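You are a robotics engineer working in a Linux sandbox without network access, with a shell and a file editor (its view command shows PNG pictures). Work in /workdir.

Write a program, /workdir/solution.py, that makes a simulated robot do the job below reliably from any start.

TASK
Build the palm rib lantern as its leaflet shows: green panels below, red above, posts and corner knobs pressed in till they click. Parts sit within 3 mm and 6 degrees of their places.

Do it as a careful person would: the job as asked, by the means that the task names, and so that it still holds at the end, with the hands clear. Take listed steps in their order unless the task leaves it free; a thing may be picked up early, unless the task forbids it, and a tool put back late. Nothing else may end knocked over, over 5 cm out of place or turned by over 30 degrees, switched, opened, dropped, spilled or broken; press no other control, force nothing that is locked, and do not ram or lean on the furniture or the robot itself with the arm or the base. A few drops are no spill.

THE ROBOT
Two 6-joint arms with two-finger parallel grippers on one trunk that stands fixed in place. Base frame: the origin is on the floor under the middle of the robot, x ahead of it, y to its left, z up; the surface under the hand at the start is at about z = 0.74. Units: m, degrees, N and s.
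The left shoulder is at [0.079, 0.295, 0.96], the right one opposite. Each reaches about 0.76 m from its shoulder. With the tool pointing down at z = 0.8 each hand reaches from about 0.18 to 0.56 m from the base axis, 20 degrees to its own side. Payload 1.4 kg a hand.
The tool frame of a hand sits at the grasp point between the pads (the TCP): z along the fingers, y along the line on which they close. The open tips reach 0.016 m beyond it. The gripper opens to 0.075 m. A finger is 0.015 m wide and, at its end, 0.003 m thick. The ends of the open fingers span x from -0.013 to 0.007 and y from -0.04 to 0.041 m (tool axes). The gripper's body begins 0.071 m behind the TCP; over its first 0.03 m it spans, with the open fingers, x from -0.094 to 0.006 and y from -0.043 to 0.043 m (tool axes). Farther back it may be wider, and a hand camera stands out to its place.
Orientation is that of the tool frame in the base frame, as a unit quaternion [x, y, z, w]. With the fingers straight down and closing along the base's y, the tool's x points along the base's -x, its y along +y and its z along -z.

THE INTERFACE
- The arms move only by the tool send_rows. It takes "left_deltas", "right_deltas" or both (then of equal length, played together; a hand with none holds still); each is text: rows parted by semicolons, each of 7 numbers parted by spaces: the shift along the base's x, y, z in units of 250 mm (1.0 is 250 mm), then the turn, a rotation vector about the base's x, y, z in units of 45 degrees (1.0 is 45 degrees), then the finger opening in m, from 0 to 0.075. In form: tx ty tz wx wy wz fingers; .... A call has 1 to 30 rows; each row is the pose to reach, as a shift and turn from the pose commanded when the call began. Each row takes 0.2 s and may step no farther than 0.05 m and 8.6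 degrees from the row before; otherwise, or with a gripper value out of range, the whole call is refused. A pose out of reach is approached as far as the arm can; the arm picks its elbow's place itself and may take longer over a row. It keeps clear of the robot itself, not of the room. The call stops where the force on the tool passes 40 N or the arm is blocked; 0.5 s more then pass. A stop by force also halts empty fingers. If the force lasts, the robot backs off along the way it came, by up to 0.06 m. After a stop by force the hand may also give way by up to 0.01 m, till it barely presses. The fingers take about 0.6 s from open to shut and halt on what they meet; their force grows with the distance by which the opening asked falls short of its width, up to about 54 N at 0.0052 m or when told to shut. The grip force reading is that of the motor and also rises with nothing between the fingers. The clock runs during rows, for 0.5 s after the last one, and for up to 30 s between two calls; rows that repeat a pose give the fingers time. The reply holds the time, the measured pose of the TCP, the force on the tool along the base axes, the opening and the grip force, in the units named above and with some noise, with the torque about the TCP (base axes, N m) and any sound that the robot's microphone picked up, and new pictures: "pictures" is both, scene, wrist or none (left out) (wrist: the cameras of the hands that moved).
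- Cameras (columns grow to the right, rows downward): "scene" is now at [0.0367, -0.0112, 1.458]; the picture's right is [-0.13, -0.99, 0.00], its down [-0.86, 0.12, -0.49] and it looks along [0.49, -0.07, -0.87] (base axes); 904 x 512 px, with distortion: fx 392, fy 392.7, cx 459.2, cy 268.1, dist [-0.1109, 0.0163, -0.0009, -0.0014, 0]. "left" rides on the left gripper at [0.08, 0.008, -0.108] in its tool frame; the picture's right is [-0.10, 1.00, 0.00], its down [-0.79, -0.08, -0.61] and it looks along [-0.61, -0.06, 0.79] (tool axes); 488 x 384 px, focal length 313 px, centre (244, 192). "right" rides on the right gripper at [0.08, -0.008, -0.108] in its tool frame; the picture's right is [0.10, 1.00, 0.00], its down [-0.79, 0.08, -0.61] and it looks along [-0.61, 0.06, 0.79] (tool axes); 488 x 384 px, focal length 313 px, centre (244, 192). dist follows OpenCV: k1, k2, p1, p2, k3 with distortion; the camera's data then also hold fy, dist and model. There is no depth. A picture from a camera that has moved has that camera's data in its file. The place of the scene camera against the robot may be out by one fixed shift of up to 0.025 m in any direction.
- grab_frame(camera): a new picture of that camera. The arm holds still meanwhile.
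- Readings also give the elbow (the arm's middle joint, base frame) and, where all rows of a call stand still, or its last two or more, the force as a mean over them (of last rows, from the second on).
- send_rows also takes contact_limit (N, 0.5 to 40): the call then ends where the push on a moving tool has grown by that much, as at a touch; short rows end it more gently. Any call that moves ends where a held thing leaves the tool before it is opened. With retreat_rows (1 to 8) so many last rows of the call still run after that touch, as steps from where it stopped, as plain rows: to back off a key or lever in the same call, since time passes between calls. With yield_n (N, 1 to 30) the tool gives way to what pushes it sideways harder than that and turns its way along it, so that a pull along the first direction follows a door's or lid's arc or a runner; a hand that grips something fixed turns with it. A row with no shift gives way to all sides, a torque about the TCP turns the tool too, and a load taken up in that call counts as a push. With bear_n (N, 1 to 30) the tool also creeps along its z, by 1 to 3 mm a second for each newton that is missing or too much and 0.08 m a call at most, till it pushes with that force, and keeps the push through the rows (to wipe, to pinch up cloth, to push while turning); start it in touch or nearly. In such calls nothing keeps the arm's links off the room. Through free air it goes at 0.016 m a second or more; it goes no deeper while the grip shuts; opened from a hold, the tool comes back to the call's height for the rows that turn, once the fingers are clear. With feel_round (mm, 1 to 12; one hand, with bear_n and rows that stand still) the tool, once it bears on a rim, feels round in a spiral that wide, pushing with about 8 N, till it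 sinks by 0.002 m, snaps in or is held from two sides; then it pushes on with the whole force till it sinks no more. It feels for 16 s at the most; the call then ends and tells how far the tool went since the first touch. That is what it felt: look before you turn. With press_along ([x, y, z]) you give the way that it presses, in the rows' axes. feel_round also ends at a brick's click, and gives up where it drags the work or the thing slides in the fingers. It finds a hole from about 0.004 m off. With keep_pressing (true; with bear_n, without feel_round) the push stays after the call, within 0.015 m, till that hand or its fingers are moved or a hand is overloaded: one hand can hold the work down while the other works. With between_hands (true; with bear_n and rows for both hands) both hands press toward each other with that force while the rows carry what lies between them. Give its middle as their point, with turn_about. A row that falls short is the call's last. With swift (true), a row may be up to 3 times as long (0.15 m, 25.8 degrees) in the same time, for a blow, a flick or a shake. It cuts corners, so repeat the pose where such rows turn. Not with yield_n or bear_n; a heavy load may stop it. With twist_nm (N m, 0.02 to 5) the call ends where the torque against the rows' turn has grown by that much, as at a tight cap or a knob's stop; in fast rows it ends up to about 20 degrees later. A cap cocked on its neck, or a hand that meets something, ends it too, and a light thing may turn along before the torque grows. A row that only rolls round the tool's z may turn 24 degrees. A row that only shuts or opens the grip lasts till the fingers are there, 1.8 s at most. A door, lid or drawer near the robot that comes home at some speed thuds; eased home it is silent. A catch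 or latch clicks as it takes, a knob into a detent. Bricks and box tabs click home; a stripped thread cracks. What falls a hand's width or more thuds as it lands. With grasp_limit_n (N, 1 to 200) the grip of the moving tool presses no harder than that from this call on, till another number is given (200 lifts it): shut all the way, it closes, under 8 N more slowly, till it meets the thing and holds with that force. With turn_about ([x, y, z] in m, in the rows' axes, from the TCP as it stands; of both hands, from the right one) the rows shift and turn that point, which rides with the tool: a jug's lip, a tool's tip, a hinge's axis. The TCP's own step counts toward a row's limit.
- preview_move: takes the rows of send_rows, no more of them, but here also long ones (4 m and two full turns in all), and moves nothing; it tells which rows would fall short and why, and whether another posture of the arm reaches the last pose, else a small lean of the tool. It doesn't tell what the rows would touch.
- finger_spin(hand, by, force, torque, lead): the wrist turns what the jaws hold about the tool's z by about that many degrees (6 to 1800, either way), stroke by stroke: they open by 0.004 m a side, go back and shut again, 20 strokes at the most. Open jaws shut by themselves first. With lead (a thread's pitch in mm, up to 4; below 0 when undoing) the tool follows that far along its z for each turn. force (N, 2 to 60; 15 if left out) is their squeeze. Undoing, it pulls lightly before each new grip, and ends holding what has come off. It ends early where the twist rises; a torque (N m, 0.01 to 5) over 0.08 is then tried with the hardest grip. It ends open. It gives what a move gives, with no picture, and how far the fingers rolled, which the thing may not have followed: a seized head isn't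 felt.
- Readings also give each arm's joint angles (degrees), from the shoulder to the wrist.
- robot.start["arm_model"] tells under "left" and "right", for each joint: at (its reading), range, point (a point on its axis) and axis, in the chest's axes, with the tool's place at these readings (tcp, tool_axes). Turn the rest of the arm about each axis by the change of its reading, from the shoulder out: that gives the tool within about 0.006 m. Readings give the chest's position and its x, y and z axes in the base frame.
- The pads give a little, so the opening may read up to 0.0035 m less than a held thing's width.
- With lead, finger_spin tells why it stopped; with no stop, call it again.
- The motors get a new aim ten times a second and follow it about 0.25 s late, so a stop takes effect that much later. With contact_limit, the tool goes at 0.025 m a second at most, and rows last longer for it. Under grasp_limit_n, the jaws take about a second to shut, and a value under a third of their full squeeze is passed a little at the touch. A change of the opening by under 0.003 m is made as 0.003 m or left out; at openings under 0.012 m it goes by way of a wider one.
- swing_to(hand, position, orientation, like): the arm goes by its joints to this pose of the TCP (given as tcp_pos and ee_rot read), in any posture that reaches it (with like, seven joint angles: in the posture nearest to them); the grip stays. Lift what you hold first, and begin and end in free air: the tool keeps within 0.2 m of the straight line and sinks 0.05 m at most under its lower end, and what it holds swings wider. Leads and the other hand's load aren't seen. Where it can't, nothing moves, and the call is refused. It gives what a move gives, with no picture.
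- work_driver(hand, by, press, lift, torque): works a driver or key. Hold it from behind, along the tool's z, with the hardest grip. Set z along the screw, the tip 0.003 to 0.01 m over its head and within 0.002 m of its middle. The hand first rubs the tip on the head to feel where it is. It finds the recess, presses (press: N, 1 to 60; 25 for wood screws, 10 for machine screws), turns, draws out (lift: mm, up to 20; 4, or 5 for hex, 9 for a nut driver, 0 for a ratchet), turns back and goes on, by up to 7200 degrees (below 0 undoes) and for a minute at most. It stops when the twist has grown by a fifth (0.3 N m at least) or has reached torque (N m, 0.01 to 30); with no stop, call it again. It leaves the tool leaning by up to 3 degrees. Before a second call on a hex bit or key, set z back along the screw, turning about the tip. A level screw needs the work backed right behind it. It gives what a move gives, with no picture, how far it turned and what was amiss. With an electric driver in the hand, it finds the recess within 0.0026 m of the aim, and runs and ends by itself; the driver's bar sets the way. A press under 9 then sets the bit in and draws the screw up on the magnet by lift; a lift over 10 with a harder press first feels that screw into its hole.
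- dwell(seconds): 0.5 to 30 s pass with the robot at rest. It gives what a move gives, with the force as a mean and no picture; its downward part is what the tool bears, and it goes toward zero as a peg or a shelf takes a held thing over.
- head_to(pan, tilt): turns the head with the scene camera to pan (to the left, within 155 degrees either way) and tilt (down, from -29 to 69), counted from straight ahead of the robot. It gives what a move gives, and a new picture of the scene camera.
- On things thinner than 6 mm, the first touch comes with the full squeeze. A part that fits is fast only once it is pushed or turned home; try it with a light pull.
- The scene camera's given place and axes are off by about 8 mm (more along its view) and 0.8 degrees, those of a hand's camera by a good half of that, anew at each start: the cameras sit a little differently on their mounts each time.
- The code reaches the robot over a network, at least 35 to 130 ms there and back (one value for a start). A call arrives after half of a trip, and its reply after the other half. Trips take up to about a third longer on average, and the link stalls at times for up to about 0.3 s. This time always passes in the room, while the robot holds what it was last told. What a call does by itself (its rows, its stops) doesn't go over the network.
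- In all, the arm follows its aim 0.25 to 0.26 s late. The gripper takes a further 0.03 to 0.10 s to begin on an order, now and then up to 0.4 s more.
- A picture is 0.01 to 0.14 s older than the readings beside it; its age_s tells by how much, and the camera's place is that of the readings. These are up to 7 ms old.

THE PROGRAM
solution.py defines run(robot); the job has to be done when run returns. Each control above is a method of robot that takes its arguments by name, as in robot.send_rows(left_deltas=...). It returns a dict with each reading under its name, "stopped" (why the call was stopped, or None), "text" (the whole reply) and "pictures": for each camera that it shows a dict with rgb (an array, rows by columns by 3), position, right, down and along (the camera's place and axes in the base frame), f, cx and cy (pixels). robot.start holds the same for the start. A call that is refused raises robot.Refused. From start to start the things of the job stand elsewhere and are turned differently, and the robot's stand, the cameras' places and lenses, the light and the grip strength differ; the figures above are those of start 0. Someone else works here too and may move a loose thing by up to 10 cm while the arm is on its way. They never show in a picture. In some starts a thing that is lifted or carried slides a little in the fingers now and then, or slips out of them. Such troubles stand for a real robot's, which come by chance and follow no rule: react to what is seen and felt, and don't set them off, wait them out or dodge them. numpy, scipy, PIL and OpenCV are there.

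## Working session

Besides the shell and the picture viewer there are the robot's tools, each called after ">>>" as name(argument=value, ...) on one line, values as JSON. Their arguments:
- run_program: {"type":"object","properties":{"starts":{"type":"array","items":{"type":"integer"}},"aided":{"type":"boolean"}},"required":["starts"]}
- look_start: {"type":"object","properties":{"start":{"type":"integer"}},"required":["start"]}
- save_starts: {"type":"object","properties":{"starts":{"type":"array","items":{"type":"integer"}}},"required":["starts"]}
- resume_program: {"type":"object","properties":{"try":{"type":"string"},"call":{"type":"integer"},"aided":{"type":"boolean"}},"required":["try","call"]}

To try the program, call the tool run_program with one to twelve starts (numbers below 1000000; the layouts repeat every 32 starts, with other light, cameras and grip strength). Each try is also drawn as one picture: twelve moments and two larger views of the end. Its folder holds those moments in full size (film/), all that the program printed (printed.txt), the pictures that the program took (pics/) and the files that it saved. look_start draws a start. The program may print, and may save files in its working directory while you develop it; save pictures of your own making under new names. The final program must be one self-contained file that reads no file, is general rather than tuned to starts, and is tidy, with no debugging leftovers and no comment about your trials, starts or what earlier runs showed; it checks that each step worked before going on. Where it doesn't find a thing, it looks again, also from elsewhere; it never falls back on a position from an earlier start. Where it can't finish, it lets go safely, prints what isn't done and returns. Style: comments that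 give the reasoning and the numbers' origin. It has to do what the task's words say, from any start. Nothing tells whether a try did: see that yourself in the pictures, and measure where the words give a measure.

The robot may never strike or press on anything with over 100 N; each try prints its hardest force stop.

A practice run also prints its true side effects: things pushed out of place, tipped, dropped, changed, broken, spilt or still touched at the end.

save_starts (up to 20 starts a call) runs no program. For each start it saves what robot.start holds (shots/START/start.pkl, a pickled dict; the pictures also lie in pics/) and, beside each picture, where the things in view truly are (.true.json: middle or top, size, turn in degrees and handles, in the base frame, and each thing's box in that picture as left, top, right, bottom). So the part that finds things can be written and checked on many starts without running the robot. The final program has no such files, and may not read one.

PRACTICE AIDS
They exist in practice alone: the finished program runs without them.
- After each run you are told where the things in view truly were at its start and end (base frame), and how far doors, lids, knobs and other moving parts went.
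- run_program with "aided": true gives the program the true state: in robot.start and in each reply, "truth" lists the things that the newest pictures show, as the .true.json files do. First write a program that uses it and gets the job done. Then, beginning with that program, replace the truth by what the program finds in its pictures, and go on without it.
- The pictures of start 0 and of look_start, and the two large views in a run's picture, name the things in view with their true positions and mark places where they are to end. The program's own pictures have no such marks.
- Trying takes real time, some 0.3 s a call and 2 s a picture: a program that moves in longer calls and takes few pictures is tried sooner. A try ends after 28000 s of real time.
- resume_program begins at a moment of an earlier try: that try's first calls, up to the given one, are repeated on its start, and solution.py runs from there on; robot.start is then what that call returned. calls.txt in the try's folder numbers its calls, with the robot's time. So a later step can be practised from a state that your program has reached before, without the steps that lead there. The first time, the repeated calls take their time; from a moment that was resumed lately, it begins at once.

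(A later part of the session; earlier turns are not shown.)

```bash
cd /workdir; cat src/p5*.py src/p6*.py
```

```text
# -------------------------------------------------------------------------------------- motion

FAR = 0.06  # gaps wider than this are not measured
# The robot's own deck, as the hands' cameras show it.
DECK = np.array([block((-300, 152), (-450, 450), (800, 892))])


def block_gaps(blocks, pose, points):
    """Distance from each point to the nearest of the blocks; negative inside."""
    gaps = np.full(len(points), np.inf)
    corners = carry(pose, np.array(box(*zip((blocks[:, :3] - blocks[:, 3:6]).min(0), (blocks[:, :3] + blocks[:, 3:6]).max(0)))))
    near = np.flatnonzero(((points > corners.min(0) - FAR) & (points < corners.max(0) + FAR)).all(1))
    local = carry(inverse(pose), points[near])
    for row in blocks:
        beyond = np.abs(local - row[:3]) - row[3:6] + [row[6], row[6], 0]
        across = length(np.maximum(beyond[:, :2], 0)) + np.minimum(beyond[:, :2].max(1), 0) - row[6]
        both = np.c_[across, beyond[:, 2]]
        gaps[near] = np.minimum(gaps[near], length(np.maximum(both, 0)) + np.minimum(both.max(1), 0))
    return gaps


def between(start, end, shares):
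    """Poses on the straight way from one pose to another."""
    poses = shift(*(start[:3, 3] + np.outer(shares, end[:3, 3] - start[:3, 3])).T)
    whole = Rotation.from_matrix(end[:3, :3] @ start[:3, :3].T).as_rotvec()
    poses[:, :3, :3] = Rotation.from_rotvec(np.outer(shares, whole)).as_matrix() @ start[:3, :3]
    return poses


def step_sizes(poses):
    """Metres and degrees from each pose to the next."""
    steps = twist_of(inverse(poses[:-1]) @ poses[1:])
    return length(steps[:, :3]), np.degrees(length(steps[:, 3:]))


class Arm(Linkage):
    """Moves one arm by true poses: it plans round the things and undoes the readings' errors."""

    # Swung out to the side, clear of the scene camera's view and of the other arm.
    PARKED = np.array([-60.0, -10, 100, 80, 90, 0])
    # Shoulder, elbow and wrist with the hand drawn up high over all things.
    RAISED = np.array([-8.0, 75, 75])
    # Shoulder and elbow are shaken against each other, so that the tool itself hardly moves.
    SHAKE = np.array([1, 1, -1, 1, 1, 1])
    # N m per radian, from the torques read against the joints' lag while pressing.
    STIFFNESS = np.array([80, 80, 80, 10, 10, 10])

    def __init__(self, bench, side):
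        super().__init__(bench, side)
        self.bench, self.held, self.other = bench, None, None
        self.take_readings(bench.robot.start)
        self.camera.given = inverse(self.read_pose) @ Picture(bench.robot.start["pictures"][side]).given
        self.command, self.grip, self.astray = self.read_pose, self.opening, False
        self.lead = np.zeros(6)  # how far the joints' command has been found to need to run ahead

    # ---- room

    def gaps(self, joints, opening=None, skip=(), load=None, others=None):
        """The least gap to anything, for each row of true joint angles.

        load is a kind and its pose in the tool frame, to be carried along.  others are the postures
        of the other arm to allow for, if not the present one.
        """
        joints = np.atleast_2d(joints)
        hand = hand_balls(self.sign, self.opening if opening is None else opening)
        if load:
            hand = np.vstack([hand, np.c_[carry(load[1], load[0].cloud), np.zeros(len(load[0].cloud))]])
        links = link_balls(self.sign, joints)
        points = np.concatenate([carry(self.pose_at(joints), hand[:, :3]), carry(self.stand, links[:, :10, :3])], 1)
        flat = points.reshape(-1, 3)
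        gaps = np.minimum(flat[:, 2] - TABLE, block_gaps(DECK, self.stand, flat) - 0.008)
        low = np.flatnonzero(flat[:, 2] < TABLE + 0.36)
        for thing in self.world.things:
            if len(thing.kind.blocks) and thing not in skip and thing is not self.held:
                gaps[low] = np.minimum(gaps[low], block_gaps(thing.kind.blocks, thing.pose, flat[low]))
        gaps = (gaps.reshape(len(joints), -1) - np.r_[hand[:, 3], links[0, :10, 3]]).min(1)
        return np.minimum(gaps, self.apart(joints, others))

    def apart(self, joints, others=None):
        """The gap to the other arm alone."""
        links = link_balls(self.sign, joints)
        others = link_balls(self.other.sign, self.other.joints if others is None else others).reshape(-1, 4)
        gaps = length(links[:, :, None, :3] - others[:, :3]) - links[:, :, None, 3] - others[:, 3]
        return np.minimum(gaps.min((1, 2)) - 0.005, FAR)

    def blinds(self):
        """Balls over all of the arm but the fingers, whose shape is known better."""
        hand = hand_balls(self.sign, 0.0)
        hand = np.vstack([hand[hand[:, 3] > 0], np.array(box([-80, -45, -10], [-35, 0, 35], [-88], [25])) * MM])
        links = link_balls(self.sign, self.joints)[:10]
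        return np.vstack([np.c_[carry(self.pose, hand[:, :3]), hand[:, 3]], links])

    def load(self):
        return self.held and (self.held.kind, self.held.local)

    def route(self, goal, margin):
        """Corners of a way in joint space to the goal that keeps the margin, except near its ends."""
        start = self.joints
        ends = self.gaps([start, goal], load=self.load())
        places = self.pose_at(np.array([start, goal]))[:, :3, 3]

        def clear(a, b):
            path = a + np.outer(np.linspace(0, 1, 2 + int(np.abs(b - a).max() / 1.5)), b - a)
            away = length(self.pose_at(path)[:, None, :3, 3] - places)
            needed = np.minimum((ends - 1.5 * MM + 0.15 * away).min(1), margin)
            return all((self.gaps(path[k::3], load=self.load()) >= needed[k::3]).all() for k in range(min(3, len(path))))

        def raised(joints, share):
            return np.r_[joints[0], joints[1:4] + share * (self.RAISED - joints[1:4]), joints[4:]]

        def lifted(joints, height):
            return self.joints_at(shift(z=height) @ self.pose_at(joints))

        def exits(joints):
            """Places to leave this end by, the nearer ones first."""
            tries = [option for k in (1, 2, 3, 4) for option in (lifted(joints, 0.04 * k), raised(joints, k / 4))]
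            tries += list(np.array(tries)[[1, 3, 5] * 12] + self.world.rng.normal(0, [15, 10, 15, 20, 15, 25], (36, 6)))
            for option in tries:
                if joint_room(option) > 1 and clear(joints, option):
                    yield option

        if clear(start, goal):
            return [goal]
        outs, ins = [start], [goal]
        for out, into in itertools.zip_longest(exits(start), exits(goal)):
            pairs = []
            if out is not None:
                outs.append(out)
                pairs += [(out, b) for b in ins]
            if into is not None:
                ins.append(into)
                pairs += [(a, into) for a in outs]
            for a, b in sorted(pairs, key=lambda pair: length(pair[0] - pair[1]))[:5]:
                if clear(a, b):
                    return [a] * (a is not start) + [b] * (b is not goal) + [goal]
        raise Trouble(f"no clear way for the {self.side} arm")

    # ---- moves

    def send(self, poses, grip=None, **options):
        """Plays commanded poses as rows.  Returns the last reply."""
        self.grip = self.grip if grip is None else float(np.clip(grip, 0, 0.075))
        for first in range(0, len(poses), 30):
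            part = np.array(poses[first:first + 30])
            turns = Rotation.from_matrix(part[:, :3, :3] @ self.command[:3, :3].T).as_rotvec(degrees=True)
            rows = np.c_[(part[:, :3, 3] - self.command[:3, 3]) / 0.25, turns / 45, np.full(len(part), self.grip)]
            text = "; ".join(" ".join(f"{value:.6f}" for value in row) for row in rows)
            reply = self.bench.call("send_rows", **{self.side + "_deltas": text}, **options)
            self.command = part[-1]
            if reply["stopped"] or any("reach" in key for key in reply):
                # Where the robot has left its command is not told; it lies near the reading.
                self.command, self.astray, self.lead = self.read_pose, True, np.zeros(6)
                break
        return reply

    def regain(self):
        """Ties the command to a known pose again, which only swing_to takes.  Needs free air."""
        if self.astray:
            self.bench.call("swing_to", hand=self.side, position=self.command[:3, 3].tolist(),
                            orientation=Rotation.from_matrix(self.command[:3, :3]).as_quat().tolist())
            self.astray = False

    def command_for(self, joints):
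        if joint_room(joints) < -5:
            raise Trouble(f"out of the {self.side} arm's reach")
        return tool_pose(self.sign, self.reading_for(joints) + self.lead)

    def travel(self, goal, margin=0.03, grip=None):
        """Goes to these true joint angles through free air."""
        self.regain()
        self.lead = np.zeros(6)
        start, poses = joints_for(self.sign, self.command), []
        for corner in self.route(goal, margin):
            corner = self.reading_for(corner)
            for count in itertools.count(2):
                # Easing in and out, and a pause at each corner, keep the lagging arm on its way.
                share = np.linspace(0, 1, count)
                leg = tool_pose(self.sign, start + np.outer(0.4 * share + 0.6 * share ** 2 * (3 - 2 * share), corner - start))
                metres, degrees = step_sizes(leg)
                if metres.max() < 0.046 and degrees.max() < 8.2:
                    break
            start, poses = corner, poses + list(leg[1:]) + [leg[-1]]
        reply = self.send(poses, grip)
        if self.astray:
            raise Trouble(f"the {self.side} arm was stopped on its way: {reply['stopped']}")

    def glide(self, pose, step=0.015, **options):
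        """Goes straight to a true pose, by so many metres a row."""
        end = self.command_for(self.joints_at(pose))
        metres, degrees = step_sizes(np.array([self.command, end]))
        count = int(max(metres[0] / step, degrees[0] / 4)) + 1
        return self.send(between(self.command, end, np.r_[1:count + 1, count] / count), **options)

    def set_grip(self, opening, **options):
        return self.send([self.command] * 2, grip=opening, **options)

    def miss(self, pose, points):
        """How far points of the tool are from where they would be at this pose; height counts less."""
        return length((carry(self.pose, points) - carry(pose, points)) * [1, 1, 0.4]).max()

    def strain(self, force):
        """How far the joints' commands must run ahead for the tool to push with this force.

        The wrist is so soft that a command straight down would bend it and shove the work aside.
        """
        wrench = np.r_[force, np.cross(self.read_pose[:3, 3], force)]
        return np.degrees(joint_twists(self.sign, self.read).T @ wrench / self.STIFFNESS)

    def pulse(self, force):
        """Pushes with a force that swells and ebbs in one call; a strained arm at rest counts as blocked."""
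        swell = np.r_[1:11, 10:-1:-1, 0] / 10
        return self.send(tool_pose(self.sign, joints_for(self.sign, self.command) + np.outer(swell, self.strain(force))))

    def shiver(self, poses, amplitudes, push=0.0):
        """Goes along true poses with the joints' commands shaken to and fro by so many degrees, and
        bearing down with so many newtons.

        Friction holds each joint up to 0.6 degrees short of its command.  A shake of that size frees
        them all and hardly shows at the tool.
        """
        joints = self.joints_at(poses)
        if joint_room(joints).min() < -5:
            raise Trouble(f"out of the {self.side} arm's reach")
        shake = np.outer(amplitudes * np.resize([1, 1, -1, -1], len(poses)), self.SHAKE)
        joints = joints + self.reading_for(joints[-1]) - joints[-1] + self.lead + self.strain(-push * Z)
        self.send(tool_pose(self.sign, np.vstack([joints + shake, joints[-1]])))
        # The shake leaves the backlash somewhere in the middle.
        self.slack = np.zeros(6)
        self.fade([0.3, 0.9, 0.9, 0.9, 0.9, 0.9], np.maximum(self.DRIFT, 0.7 * self.BACKLASH))
        self.correct(np.zeros(30))

    def settle(self, pose, points, within, tries=4):
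        """Brings the tool to a true pose close by.  Every move ends with a chance error of about half
        a millimetre, so only a part of what a dying shake leaves is added to the next command."""
        for attempt in range(tries):
            if self.miss(pose, points) < within:
                return
            if attempt:
                self.lead = self.lead + 0.4 * (self.joints_at(pose) - self.joints)
            elif self.miss(pose, points) > 0.006:
                self.glide(pose)
            self.shiver(np.array([pose] * 28), np.linspace(0.7, 0.1, 28))

    def park(self):
        if np.abs(self.joints - self.PARKED).max() > 8:
            self.travel(self.PARKED)


# ------------------------------------------------------------------------- looking at the bench

AREA = ((0.14, 0.80), (-0.72, 0.62))  # all of the table that the hands can reach


class Bench(World):
    """The robot at its table: it finds the kit, calibrates the arms and keeps track of all parts."""

    def __init__(self, robot):
        super().__init__()
        self.robot = robot
        self.arms = [Arm(self, side) for side in SIDES]
        self.arms[0].other, self.arms[1].other = self.arms[::-1]
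        # The scene camera's stated errors, with the lean of the robot's stand on top.
        self.head = Camera(self, spread([15 * MM, 15 * MM, 20 * MM], 1.1))
        self.parts = []  # all that lies on the table or stands in a rack, and the racks
        self.lost = []  # those that are not where they were thought to be
        self.sounds = []
        self.wall = None

    def call(self, name, **arguments):
        reply = getattr(self.robot, name)(**arguments)
        for arm in self.arms:
            if arm.side + "_tcp_pos" in reply:
                arm.take_readings(reply)
        self.sounds.append(reply.get("heard", ""))
        return reply

    def take_picture(self, camera):
        name = "scene" if camera is self.head else camera.arm.side
        picture = Picture(self.call("grab_frame", camera=name)["pictures"][name])
        camera.given = picture.given if camera is self.head else inverse(camera.arm.read_pose) @ picture.given
        picture.blinds = np.vstack([arm.blinds() for arm in self.arms if arm is not camera.arm])
        return picture

    def look(self, camera, *wanted):
        """Takes a picture and fits the things to it, the large and steady ones first.

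        Returns for each of the wanted things whether it is there, or None where it is hidden.
        """
        self.picture = self.take_picture(camera)
        steady = self.of_kind(BASE, FRAME, POST_RACK, PANEL_RACK)
        first = [thing for thing in wanted if thing.kind in FINGERS.values() or thing in steady]
        there = {}
        for thing in first + steady + list(wanted):
            if thing in self.things and thing not in there:
                if thing in wanted:
                    there[thing] = self.recognise(thing, camera)
                elif not isinstance(thing.parent, Arm):
                    # A corner of a thing that was not aimed at is easily mistaken, so it is not searched for.
                    there[thing] = self.observe(thing, self.picture, camera, enough=0.8, doubt=4)
        return [there.get(thing) for thing in wanted]

    def recognise(self, thing, camera):
        """Fits a thing in the last picture, and if it fits badly, tries whether it has shifted."""
        before = self.snapshot()
        share = self.observe(thing, self.picture, camera)
        if share is not None and share < 0.8 and thing in self.parts:
            unmoved = self.snapshot()
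            self.restore(before)
            if isinstance(thing.parent, Arm):
                thing.loosen_about(thing.parent.pose @ shift(*GRIP_POINT), spread([6 * MM, 0.5 * MM, 6 * MM], [3, 10, 3]))
            elif thing.parent is None:
                thing.loosen_about(shift(*thing.pose[:3, 3]), on_table(0.012, 8))
            else:
                thing.loosen(spread([3 * MM, 3 * MM, 0.012], 4))
            shifted = self.observe(thing, self.picture, camera) or 0
            if shifted > max(share + 0.1, 0.65):
                return True
            self.restore(unmoved)
        return None if share is None else bool(share >= 0.55)

    def of_kind(self, *kinds):
        return [thing for thing in self.parts if thing.kind in kinds]

    def add(self, kind, local=np.eye(4), deviations=np.zeros(6), parent=None):
        self.parts.append(Thing(self, kind, local, deviations, parent))
        return self.parts[-1]

    def lose(self, thing):
        if thing not in self.lost:
            self.lost.append(thing)
            self.things.remove(thing)

    def search_picture(self, picture, camera, things, area=AREA):
        """Looks for lost things on the table, turned as nearly as can be as they were."""
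        for thing in list(things):
            kind, contents = thing.kind, [part for part in self.things if part.parent is thing]
            others = self.things = [other for other in self.things if other not in contents] + [thing]
            thing.kind = filled(kind, [(part.kind, part.local) for part in contents])
            found = self.locate(thing, turn("z", yaw_of(thing.pose)) @ upright(kind), picture, camera, area)
            thing.kind, self.things = kind, others[:None if found else -1] + contents
            if found:
                self.lost.remove(thing)

    def survey(self):
        """Finds the kit with the scene camera, with both arms out of the way."""
        for arm in self.arms:
            arm.park()
        self.call("head_to", pan=0, tilt=62)
        picture = self.overview = self.take_picture(self.head)
        rack = self.find_rack(PANEL_RACK, PANELS[GREEN], PANEL_SLOTS, picture)
        for slot in PANEL_SLOTS:
            self.add(self.weave(rack.pose @ slot, picture), slot, spread([1 * MM, 0.6 * MM, 0.1 * MM], [1.2, 0.1, 0.3]), rack)
        rack = self.find_rack(POST_RACK, POST, POST_SLOTS, picture)
        for slot in POST_SLOTS:
            self.add(POST, slot, spread(0.3 * MM, 0.3), rack)
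        # The frame comes before the base, whose outline it shares, and small things come last.
        for kind in [FRAME, BASE, ROOF, CANDLE, CUP] + [KNOB] * 4:
            self.lose(self.add(kind))
            self.search_picture(picture, self.head, self.parts[-1:])
        self.fence(picture)

    def find_rack(self, kind, contents, slots, picture):
        rack = self.add(filled(kind, [(contents, slot) for slot in slots]))
        if not self.locate(rack, upright(kind), picture, self.head, AREA):
            raise Trouble(f"the {kind.name} is not to be seen")
        rack.kind = kind
        return rack

    def weave(self, pose, picture):
        """The kind of the panel at this pose, by the colour of its weave."""
        points = carry(inverse(self.head.pose) @ pose, np.array(box(range(-36, 37, 4), [0], range(26, 44, 3))) * MM)
        green, red = (share.mean() for share in picture.shares_at(points, GREEN, RED))
        if max(green, red) < 0.15:
            raise Trouble("a slot of the panel rack shows no weave")
        return PANELS[GREEN if green > red else RED]

    def fence(self, picture):
        """Puts a wall where the bare table ends behind the kit: at the leaflet and at others' things."""
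        xs, ys = np.arange(0.38, 0.90, 0.005), np.arange(-0.6, 0.6, 0.02)
        points = carry(inverse(self.head.pose), np.array(box(xs, ys, [TABLE])))
        layers = np.stack([picture.shares[BLUE], 1.0 - picture.covered(self.things, self.head.pose)])
        blue, shown = (share.reshape(len(xs), -1) for share in picture.shares_at(points, 0, 1, layers=layers))
        ends = np.full(len(ys), np.inf)
        for i in range(len(xs) - 14, 3, -1):
            begins = (blue[i - 4:i].mean(0) > 0.5) & ((shown * (1 - blue))[i:i + 14].mean(0) > 0.85)
            ends[begins] = xs[i]
        # The posts hide stretches of the leaflet's foot, so each end counts for 6 cm to either side.
        ends = np.array([ends[max(j - 3, 0):j + 4].min() for j in range(len(ys))])
        blocks = [block((x / MM, x / MM + 100), (y / MM - 10, y / MM + 10), (0, 280)) for x, y in zip(ends, ys) if x < 0.8]
        kind = Kind("wall", [Solid(box((0, 1), (0, 1), (-9, -8)), LIGHT, traced=False)], blocks)
        self.wall = self.wall or Thing(self, kind, shift(z=TABLE), np.zeros(6))
        self.wall.kind = kind

    def bare(self, points, ignoring=()):
        """Whether the last overview shows bare table at the points, or one of the ignored things."""
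        picture = self.overview
        layers = np.maximum(picture.shares[BLUE], cv2.dilate(picture.covered(ignoring, self.head.pose), np.ones((5, 5))))
        return picture.shares_at(carry(inverse(self.head.pose), points), 0, layers=layers[None])[0] > 0.5

    def views(self, arm, target, distances, pitches=(-15, 45), aside=0.0, count=400):
        """Random true joint angles from which the arm's camera sees the target clear of the fingers."""
        def draw(low, high):
            return self.rng.uniform(low, high, count)

        heading = np.degrees(np.arctan2(target[1] - arm.sign * SHOULDER[1], target[0] - SHOULDER[0]))
        axes = pointing(heading + draw(-65, 65), draw(*pitches)) @ turn("x", draw(-15, 15))
        mount = arm.camera.given @ arm.camera.error
        # The fingers fill the picture's lower half, so the target is put about 14 degrees above its middle.
        rays = np.c_[draw(-aside, aside), -0.25 + draw(0, aside / 2), np.ones(count)]
        aims = carry(mount, draw(*distances)[:, None] * unit(rays))
        joints = arm.joints_at(shift(*target) @ axes @ shift(*-aims.T))
        return joints[joint_room(joints) > 8]

    def calibrate(self, arm):
        """Shows the arm's camera the large parts from postures as unlike as can be."""
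        arm.other.park()
        targets = [thing for thing in self.of_kind(BASE, FRAME, POST_RACK, PANEL_RACK) if thing not in self.lost
                   and (thing.kind is BASE or arm.sign * thing.pose[1, 3] > 0)]
        targets.sort(key=lambda thing: thing.kind is not BASE)
        visited, seen = [], 0
        for target in (targets * 8)[:8]:
            # At first the hand may be 4 cm from where it is thought to be.
            margin = 0.055 if seen < 2 else 0.03
            views = self.views(arm, target.pose[:3, 3] + 0.02 * Z, (0.2, 0.3))
            novelty = np.min([length(views - joints) for joints in visited], 0) if visited else -length(views[:, 4:] - [90, 0])
            views = views[np.argsort(-novelty)[:60]]
            views = views[arm.gaps(views) >= margin] if len(views) else views
            if not len(views):
                continue
            arm.travel(views[0], margin)
            visited.append(views[0])
            # The fingers, seen a few times, tie the camera to the tool.
            seen += bool(self.look(arm.camera, target, *arm.fingers * (seen < 3))[0])
            if seen >= 3:
                self.search_picture(self.picture, arm.camera, self.lost)
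        if seen < 4:
            raise Trouble(f"the {arm.side} hand's camera does not find the kit")
```

```bash
cd /workdir; cat src/p7*.py src/p8*.py
```

```text
# ------------------------------------------------------------------------------ choosing a grip

STANDOFF = 0.085  # from this far back the open hand's camera sees a part whole
HOVER = 0.018  # a carried part stops this far over its seat's mouth


class Handling:
    """How a kind of part is held and put in; sizes are given in millimetres.

    points: where on the part the pads may close, across its y axis, with the fingers pitched as in
    pointing(); best_pitch is the pitch that suits its seat.  width lies between the pads, and play
    is how much wider they open.  A part may be let go as far over its seat as one of the drops.
    """

    def __init__(self, points, pitches, best_pitch, width, play, squeeze=200, drops=(0,)):
        rows = np.array([(*point, pitch, rank) for rank, point in enumerate(points) for pitch in pitches], float)
        self.grips = shift(*rows[:, :3].T * MM) @ pointing(0, rows[:, 3]) @ shift(*-GRIP_POINT)
        self.costs = ((rows[:, 3] - best_pitch) / 15) ** 2 + 0.2 * rows[:, 4]
        self.width, self.opening = width * MM, (width + play) * MM
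        self.squeeze, self.drops = squeeze, np.array(drops) * MM


HANDLING = {
    # The base is too wide for the hand, which takes it between the recess and an outer face.
    BASE: Handling([(0, 49.2, 27.5), (0, -49.2, 27.5)], range(0, 41, 5), 12, 51.6, 14),
    CUP: Handling([(0, 0, 20)], range(-10, 66, 5), 12, 44.6, 22, squeeze=12),
    CANDLE: Handling([(0, 0, 35)], range(-10, 66, 5), 12, 36, 26, squeeze=25),
    # At 10 degrees the fingertips are right under the wrist, which is best for pressing.
    POST: Handling([(0, 0, 105), (0, 0, 92), (0, 0, 120)], range(0, 71, 5), 12, 18, 16),
    # At 22 degrees the hand follows a lower panel farthest down between the posts.
    PANELS[GREEN]: Handling([(0, 0, 53)], range(-10, 61, 5), 22, 6, 16, drops=range(0, 50, 8)),
    PANELS[RED]: Handling([(0, 0, 53)], range(-10, 61, 5), 22, 6, 16, drops=range(0, 20, 8)),
    FRAME: Handling([(0, 57.35, 10.5), (0, -57.35, 10.5)], range(-10, 41, 5), 8, 35.3, 22),
    KNOB: Handling([(0, 0, 13)], range(-10, 71, 5), 12, 20.6, 22),
    ROOF: Handling([(0, 0, 42)], range(-10, 61, 5), 12, 21, 24),
}


class Seat:
    """A place for a part, on a parent or on the table.  entry is how far over it the part first
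    meets something."""

    def __init__(self, parent, local, entry=0.0):
        self.parent, self.local, self.entry = parent, local, entry

    @property
    def pose(self):
        return self.local if self.parent is None else self.parent.pose @ self.local


def spins(kind):
    """The turns that leave a kind of part as it was."""
    return turn("z", np.arange(0, 360, 360 / (kind.turns or 24)))


def backed(tool, distances):
    return tool[..., None, :, :] @ shift(z=-np.asarray(distances))


def raised(tool, heights):
    return shift(z=heights) @ tool[..., None, :, :]


def posture_costs(arm, paths):
    """For paths (..., n, 4, 4) of the tool: small where all joints stay far from their ends."""
    joints = arm.joints_at(paths)
    room = joint_room(joints).min(-1)
    twisted = np.nan_to_num((joints[..., 0, 4] - 90) ** 2 / 50 ** 2 + joints[..., 0, 5] ** 2 / 110 ** 2)
    return np.where(room > 1, (np.maximum(22 - room, 0) / 10) ** 2 + twisted, np.inf)


def gap_cost(gap):
    """The hand arrives within about 2 mm, so less room than that is no room."""
    return np.inf if gap < 2.5 * MM else (max(0.012 - gap, 0) / 0.006) ** 2


def cheapest(bounds, extra, limit=np.inf):
    """The least of bound + extra(index) over an array of bounds, with its index and extra's result."""
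    best = (limit, None, None)
    for flat in np.argsort(bounds, axis=None):
        index = np.unravel_index(flat, bounds.shape)
        if bounds[index] >= best[0] - 0.15:
            break
        cost, result = extra(index, best[0] - bounds[index])
        if bounds[index] + cost < best[0]:
            best = (bounds[index] + cost, index, result)
    return best


def choose(arms, part, seats, limit=np.inf, turning=True):
    """The best way to take a part and put it on one of the seats, or None if none is under the limit.

    A plan holds the part, the arm, the tool's pose in the part's frame (grip), the seat as given
    (goal) and as turned for this grip, and how high over it the part is let go.  Without turning,
    the part ends on the seat as it is given.
    """
    handling, turns, top = HANDLING[part.kind], spins(part.kind), seats[0].entry + HOVER
    grips, costs = handling.grips, handling.costs
    if not turning:
        grips, costs, turns = np.vstack(turns[:, None] @ grips), np.tile(costs, len(turns)), turns[:1]
    takes = part.pose @ turns @ grips[:, None]
    puts = (np.array([seat.pose for seat in seats])[:, None] @ turns)[None] @ grips[:, None, None]
    ways_in = backed(takes, np.linspace(0, STANDOFF, 5))
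    ways_up = raised(takes, [0.015, 0.035])
    ways_down = raised(puts, np.linspace(0, top, 4))
    take_bounds = np.array([posture_costs(arm, np.concatenate([ways_in, ways_up], -3)) for arm in arms])
    put_bounds = np.array([posture_costs(arm, ways_down) for arm in arms])

    def both_ends(index, limit):
        arm, grip = arms[index[0]], index[1]

        def gap(poses, opening, skip=()):
            joints = arm.joints_at(poses)
            return arm.gaps(joints, opening, skip, others=arm.PARKED).min() if joint_room(joints).min() > 0 else 0.0

        def take_cost(k, _):
            cost = gap_cost(gap(ways_in[grip][k], handling.opening, [part]))
            return cost + gap_cost(gap(ways_up[grip][k], handling.width, [part])) / 4 if cost < np.inf else cost, None

        def put_cost(k, _):
            best = (np.inf, 0.0)
            for drop in handling.drops:
                if drop / 0.02 < best[0]:
                    tool = shift(z=drop) @ puts[grip][k]
                    path = np.vstack([raised(tool, np.linspace(0, top - drop, 6)), backed(tool, [0.02, 0.04])])
                    best = min(best, (drop / 0.02 + gap_cost(gap(path, handling.width + 8 * MM, [part])), drop))
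            return best

        take, spin, _ = cheapest(take_bounds[index], take_cost, limit + take_bounds[index].min())
        if spin is None:
            return np.inf, None
        put, where, drop = cheapest(put_bounds[index], put_cost, limit + put_bounds[index].min())
        if where is None:
            return np.inf, None
        goal = seats[where[0]]
        plan = SimpleNamespace(part=part, arm=arm, grip=turns[spin] @ grips[grip], goal=goal, drop=drop,
                               seat=Seat(goal.parent, goal.local @ turns[where[1]] @ inverse(turns[spin]), goal.entry))
        return take + put - take_bounds[index].min() - put_bounds[index].min(), plan

    cost, _, plan = cheapest(costs + take_bounds.min(2) + put_bounds.min((2, 3)), both_ends, limit)
    if plan:
        plan.cost = cost
    return plan


# ------------------------------------------------------------------------- taking and putting

def foot_of(kind):
    """A dozen points round a part's lower end."""
    foot = kind.cloud[kind.cloud[:, 2] < 0.02]
    return foot[::len(foot) // 12]


def missing(sightings):
    """Whether a camera that should have seen a thing did not, and no other did."""
    return False in sightings and True not in sightings


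class Worker(Bench):
    """Takes parts and puts them in their seats."""

    def expect(self, camera, *things):
        """Looks at things and gives up the first that is missing; a holder comes before its contents."""
        things = [thing for thing in things if thing]
        for thing, there in zip(things, self.look(camera, *things)):
            if there is False:
                self.lose(thing)
                raise Trouble(f"the {thing.kind.name} is not where it was")

    def best_view(self, arm, marks, avoid=None, others=None):
        """True joint angles from which the arm's camera sees most of the marks (points), or None.

        avoid is another camera's place: the two should look across each other's line of sight.
        """
        target = marks.mean(0)
        views = self.views(arm, target, (0.2, 0.4), (10, 75), 0.4, 1200)
        views = views[arm.apart(views, others) > 0.025]
        cameras = arm.pose_at(views) @ arm.camera.given
        sights = unit(cameras[:, :3, 3] - target)
        costs = length(cameras[:, :3, 3] - target) / 0.1 + np.maximum(25 - joint_room(views), 0) / 20 + 2 * sights[:, 2] ** 2
        if avoid is not None:
            costs += 4 * (sights @ unit(avoid - target)) ** 2
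        things, blinds = [thing for thing in self.things if thing.parent is not arm], arm.other.blinds()
        own = [SimpleNamespace(kind=kind, pose=shift(y=side * 0.0375)) for side, kind in FINGERS.items()]

        def hindrance(index, limit):
            eye, to_tool = cameras[index][:3, 3], arm.camera.given @ inverse(cameras[index])
            hidden = first_hits(own, arm.camera.given[:3, 3], carry(to_tool, marks))[0] < 1
            if 6 * hidden.mean() < limit:
                hidden |= (first_hits(things, eye, marks)[0] < 0.96) | behind_balls(blinds, eye, marks)
            if 6 * hidden.mean() > limit or arm.gaps(views[index], 0.075, others=others)[0] < 0.025:
                return np.inf, None
            return 6 * hidden.mean(), views[index]

        return cheapest(np.where(costs.argsort().argsort() < 150, costs, np.inf), hindrance)[2]

    # ---- taking

    def approach(self, plan):
        """Brings the open hand round the part, looking on the way."""
        arm, part = plan.arm, plan.part
        planned, lying = part.pose, part.parent or part
        lying.loosen_about(shift(*lying.pose[:3, 3]), on_table(1 * MM, 0.3))
        arm.travel(arm.joints_at(backed(part.pose @ plan.grip, [STANDOFF])[0]), grip=HANDLING[part.kind].opening)
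        for distance in (0.03, 0, None):
            self.expect(arm.camera, part.parent, part)
            if length(part.pose[:3, 3] - planned[:3, 3]) > 0.012:
                raise Trouble(f"the {part.kind.name} has been moved")
            if distance is not None:
                arm.glide(backed(part.pose @ plan.grip, [distance])[0])
        arm.settle(part.pose @ plan.grip, GRIP_POINT[None], 1.2 * MM, tries=2)

    def seize(self, plan):
        """Shuts the hand on the part, which from then on rides with it."""
        arm, part = plan.arm, plan.part
        arm.set_grip(0, grasp_limit_n=HANDLING[part.kind].squeeze)
        self.check_hold(arm, part)
        # The pads centre the part and square it up; its place between them stays as it was.
        pads = shift(*GRIP_POINT)
        off = twist_of(inverse(arm.pose @ pads) @ part.pose @ plan.grip @ pads)
        part.put(arm, pads @ nudge(off * [1, 0, 1, 0, 1, 0]) @ inverse(plan.grip @ pads), np.zeros(6))
        part.loosen_about(arm.pose @ pads, spread([1 * MM, 0.4 * MM, 1 * MM], [1, 1.5, 1]))
        arm.held = part

    def check_hold(self, arm, part):
        # The pads give, so the opening reads up to 3.5 mm under the width.
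        if not -4 * MM < arm.opening - HANDLING[part.kind].width < 2 * MM:
            arm.held = None
            part.hand_over(None)
            self.lose(part)
            raise Trouble(f"the fingers stand {arm.opening / MM:.0f} mm apart, so do not hold the {part.kind.name}")

    def lift(self, arm):
        """Draws the held part straight up till it is free."""
        poses = raised(arm.pose, np.arange(0.02, 0.2, 0.01))
        joints = arm.joints_at(poses)
        joints = joints[np.cumprod(joint_room(joints) > 0) > 0]
        if not len(joints):
            raise Trouble(f"the {arm.held.kind.name} is too far out to be lifted")
        gaps = arm.gaps(joints, load=arm.load())
        arm.glide(poses[np.argmax(np.minimum(gaps, 0.02) - 1e-4 * np.arange(len(gaps)))], step=0.006)
        self.check_hold(arm, arm.held)

    # ---- putting

    def over(self, plan, heights):
        """The tool's poses that hold the part so high over its seat."""
        return shift(z=heights) @ plan.seat.pose @ inverse(plan.part.local)

    def off_seat(self, part, seat):
        return twist_of(inverse(seat.pose) @ part.pose)

    def measure_held(self, plan, cameras):
        """Looks at the seat and at the part, which may have slid and swung between the pads."""
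        arm, part, parent = plan.arm, plan.part, plan.seat.parent
        self.check_hold(arm, part)
        part.loosen_about(arm.pose @ shift(*GRIP_POINT), spread([1.5 * MM, 0.1 * MM, 1.5 * MM], [0.3, 1.5, 0.3]))
        if parent:
            parent.loosen(on_table(0.3 * MM, 0.2))
        seen = [self.look(camera, part, parent or part) for camera in cameras]
        if parent and missing([there for _, there in seen]):
            self.lose(parent)
            raise Trouble(f"the {parent.kind.name} is not where it was")
        if missing([there for there, _ in seen]):
            raise Trouble(f"the {part.kind.name} has shifted in the hand")

    def bring(self, plan):
        """Carries the part to over its seat.  Returns the cameras that can watch it go in."""
        arm, other, top = plan.arm, plan.arm.other, plan.seat.entry + HOVER
        arm.travel(arm.joints_at(self.over(plan, top)))
        self.check_hold(arm, plan.part)
        if plan.seat.parent is None:
            return [arm.camera]
        marks = carry(plan.part.pose, foot_of(plan.part.kind))
        way = arm.joints_at(np.vstack([self.over(plan, np.linspace(0, top, 3)), backed(self.over(plan, plan.drop), [0.04])]))
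        view = self.best_view(other, np.vstack([marks, marks - HOVER * Z]), arm.camera.pose[:3, 3], np.nan_to_num(way))
        if view is None:
            return [arm.camera]
        other.travel(view, grip=0.075)
        return [other.camera, arm.camera]

    def lower(self, plan, height, push=0.0, circle=0.0):
        """Lets the part down to a height over its seat; returns the height that it has got to.

        With circle, it goes round a spiral of that radius on the way, to find a mouth that it missed.
        """
        start = self.off_seat(plan.part, plan.seat)[2]
        count = 24 if circle else 4 + int(min(abs(start - height) / MM, 20))
        poses = self.over(plan, np.r_[np.linspace(start, height, count), [height] * 4])
        along = np.linspace(0, 1, len(poses))
        swerve = circle * np.sin(np.pi * along) * np.exp(6j * np.pi * along)
        plan.arm.shiver(shift(swerve.real, swerve.imag) @ poses, 0.45, push)
        return self.off_seat(plan.part, plan.seat)[2]

    def slide_in(self, plan):
        """Lowers the part by stages, short ones at the mouth; False if it hangs on something.

        The arm gives 0.4 N per millimetre that it is kept from going, so a stage presses but lightly.
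        """
        entry = plan.seat.entry
        stages = [entry - depth * MM for depth in (5, 15, 25, 35, 65, 100) if entry - depth * MM > plan.drop + 2 * MM]
        for height in stages + [plan.drop]:
            allowed = height + (3 * MM if height > entry - 6 * MM else 5 * MM)
            if self.lower(plan, height) > allowed and self.lower(plan, height, push=2, circle=2 * MM) > allowed:
                return False
        return plan.drop > 0 or self.lower(plan, 0, push=2.5) < 2.5 * MM

    def insert(self, plan, cameras):
        arm, entry = plan.arm, plan.seat.entry
        for _ in range(4):
            for height, within in ((entry + 5 * MM, 2 * MM), (entry + 3 * MM, 0.6 * MM)):
                self.measure_held(plan, cameras)
                arm.settle(self.over(plan, height), carry(plan.part.local, foot_of(plan.part.kind)), within)
            if self.slide_in(plan):
                return
            print(f"The {plan.part.kind.name} hangs {self.off_seat(plan.part, plan.seat)[2] / MM:.0f} mm over its seat.")
            arm.glide(self.over(plan, entry + 0.01), step=0.006)
        raise Trouble(f"the {plan.part.kind.name} does not go into its seat")

    def press(self, plan, since):
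        """Presses ever harder till a snap is heard after the given call.

        The push leans a little towards the lantern's middle, so that the base cannot tip over its edge.
        """
        way = unit(-Z + 0.08 * unit((plan.seat.parent.pose[:3, 3] - plan.seat.pose[:3, 3]) * [1, 1, 0]))
        for force in (16, 22, 28, 34, 40, None):
            if any("snap" in sound or "click" in sound for sound in self.sounds[since:]):
                return True
            if force and not plan.arm.astray:
                plan.arm.glide(self.over(plan, 0))
                plan.arm.pulse(force * way)
        return False

    def release(self, plan):
        """Opens the hand and draws it back; the part is taken to stand in its seat."""
        arm, part, seat = plan.arm, plan.part, plan.seat
        arm.glide(self.over(plan, max(self.off_seat(part, seat)[2], 0)))  # unstrained, so that the hand does not spring
        arm.set_grip(HANDLING[part.kind].width + 8 * MM)
        arm.held = None
        local = seat.local if seat.parent else seat.local @ nudge(self.off_seat(part, seat) * [1, 1, 0, 0, 0, 1])
        part.put(seat.parent, local, spread(1 * MM, 1) if seat.parent else on_table(3 * MM, 3))
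        arm.glide(backed(arm.pose, [0.04])[0], step=0.008)

    def put(self, plan):
        """Puts the held part in its seat, and looks whether it sits there."""
        part, seat = plan.part, plan.seat
        cameras = self.bring(plan)
        since = len(self.sounds)
        self.insert(plan, cameras)
        clicked = part.kind not in (POST, KNOB) or self.press(plan, since)
        self.release(plan)
        part.loosen(spread([0, 0, 1.5 * MM * bool(seat.parent)], 0))
        seen = [self.look(camera, part, seat.parent or part)[0] for camera in cameras]
        off = self.off_seat(part, seat)
        if missing(seen):
            self.lose(part)
            raise Trouble(f"the {part.kind.name} is not to be seen in its seat")
        if seat.parent and (length(off[:3]) > 2.8 * MM or np.degrees(length(off[3:5])) > 4):
            raise Trouble(f"the {part.kind.name} sits {length(off[:3]) / MM:.0f} mm off its seat")
        if not clicked:
            raise Trouble(f"the {part.kind.name} has not clicked")

    def drag(self, plan):
        """Slides the base to its place: held by one side, it is too heavy to be lifted."""
        arm, base = plan.arm, plan.part
        arm.glide(self.over(plan, 1 * MM), step=0.008)
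        self.release(plan)
        self.expect(arm.camera, base)

    def carry_out(self, plan):
        plan.arm.other.park()
        self.approach(plan)
        self.seize(plan)
        if plan.part.kind is BASE:
            self.drag(plan)
        else:
            self.lift(plan.arm)
            self.put(plan)
```

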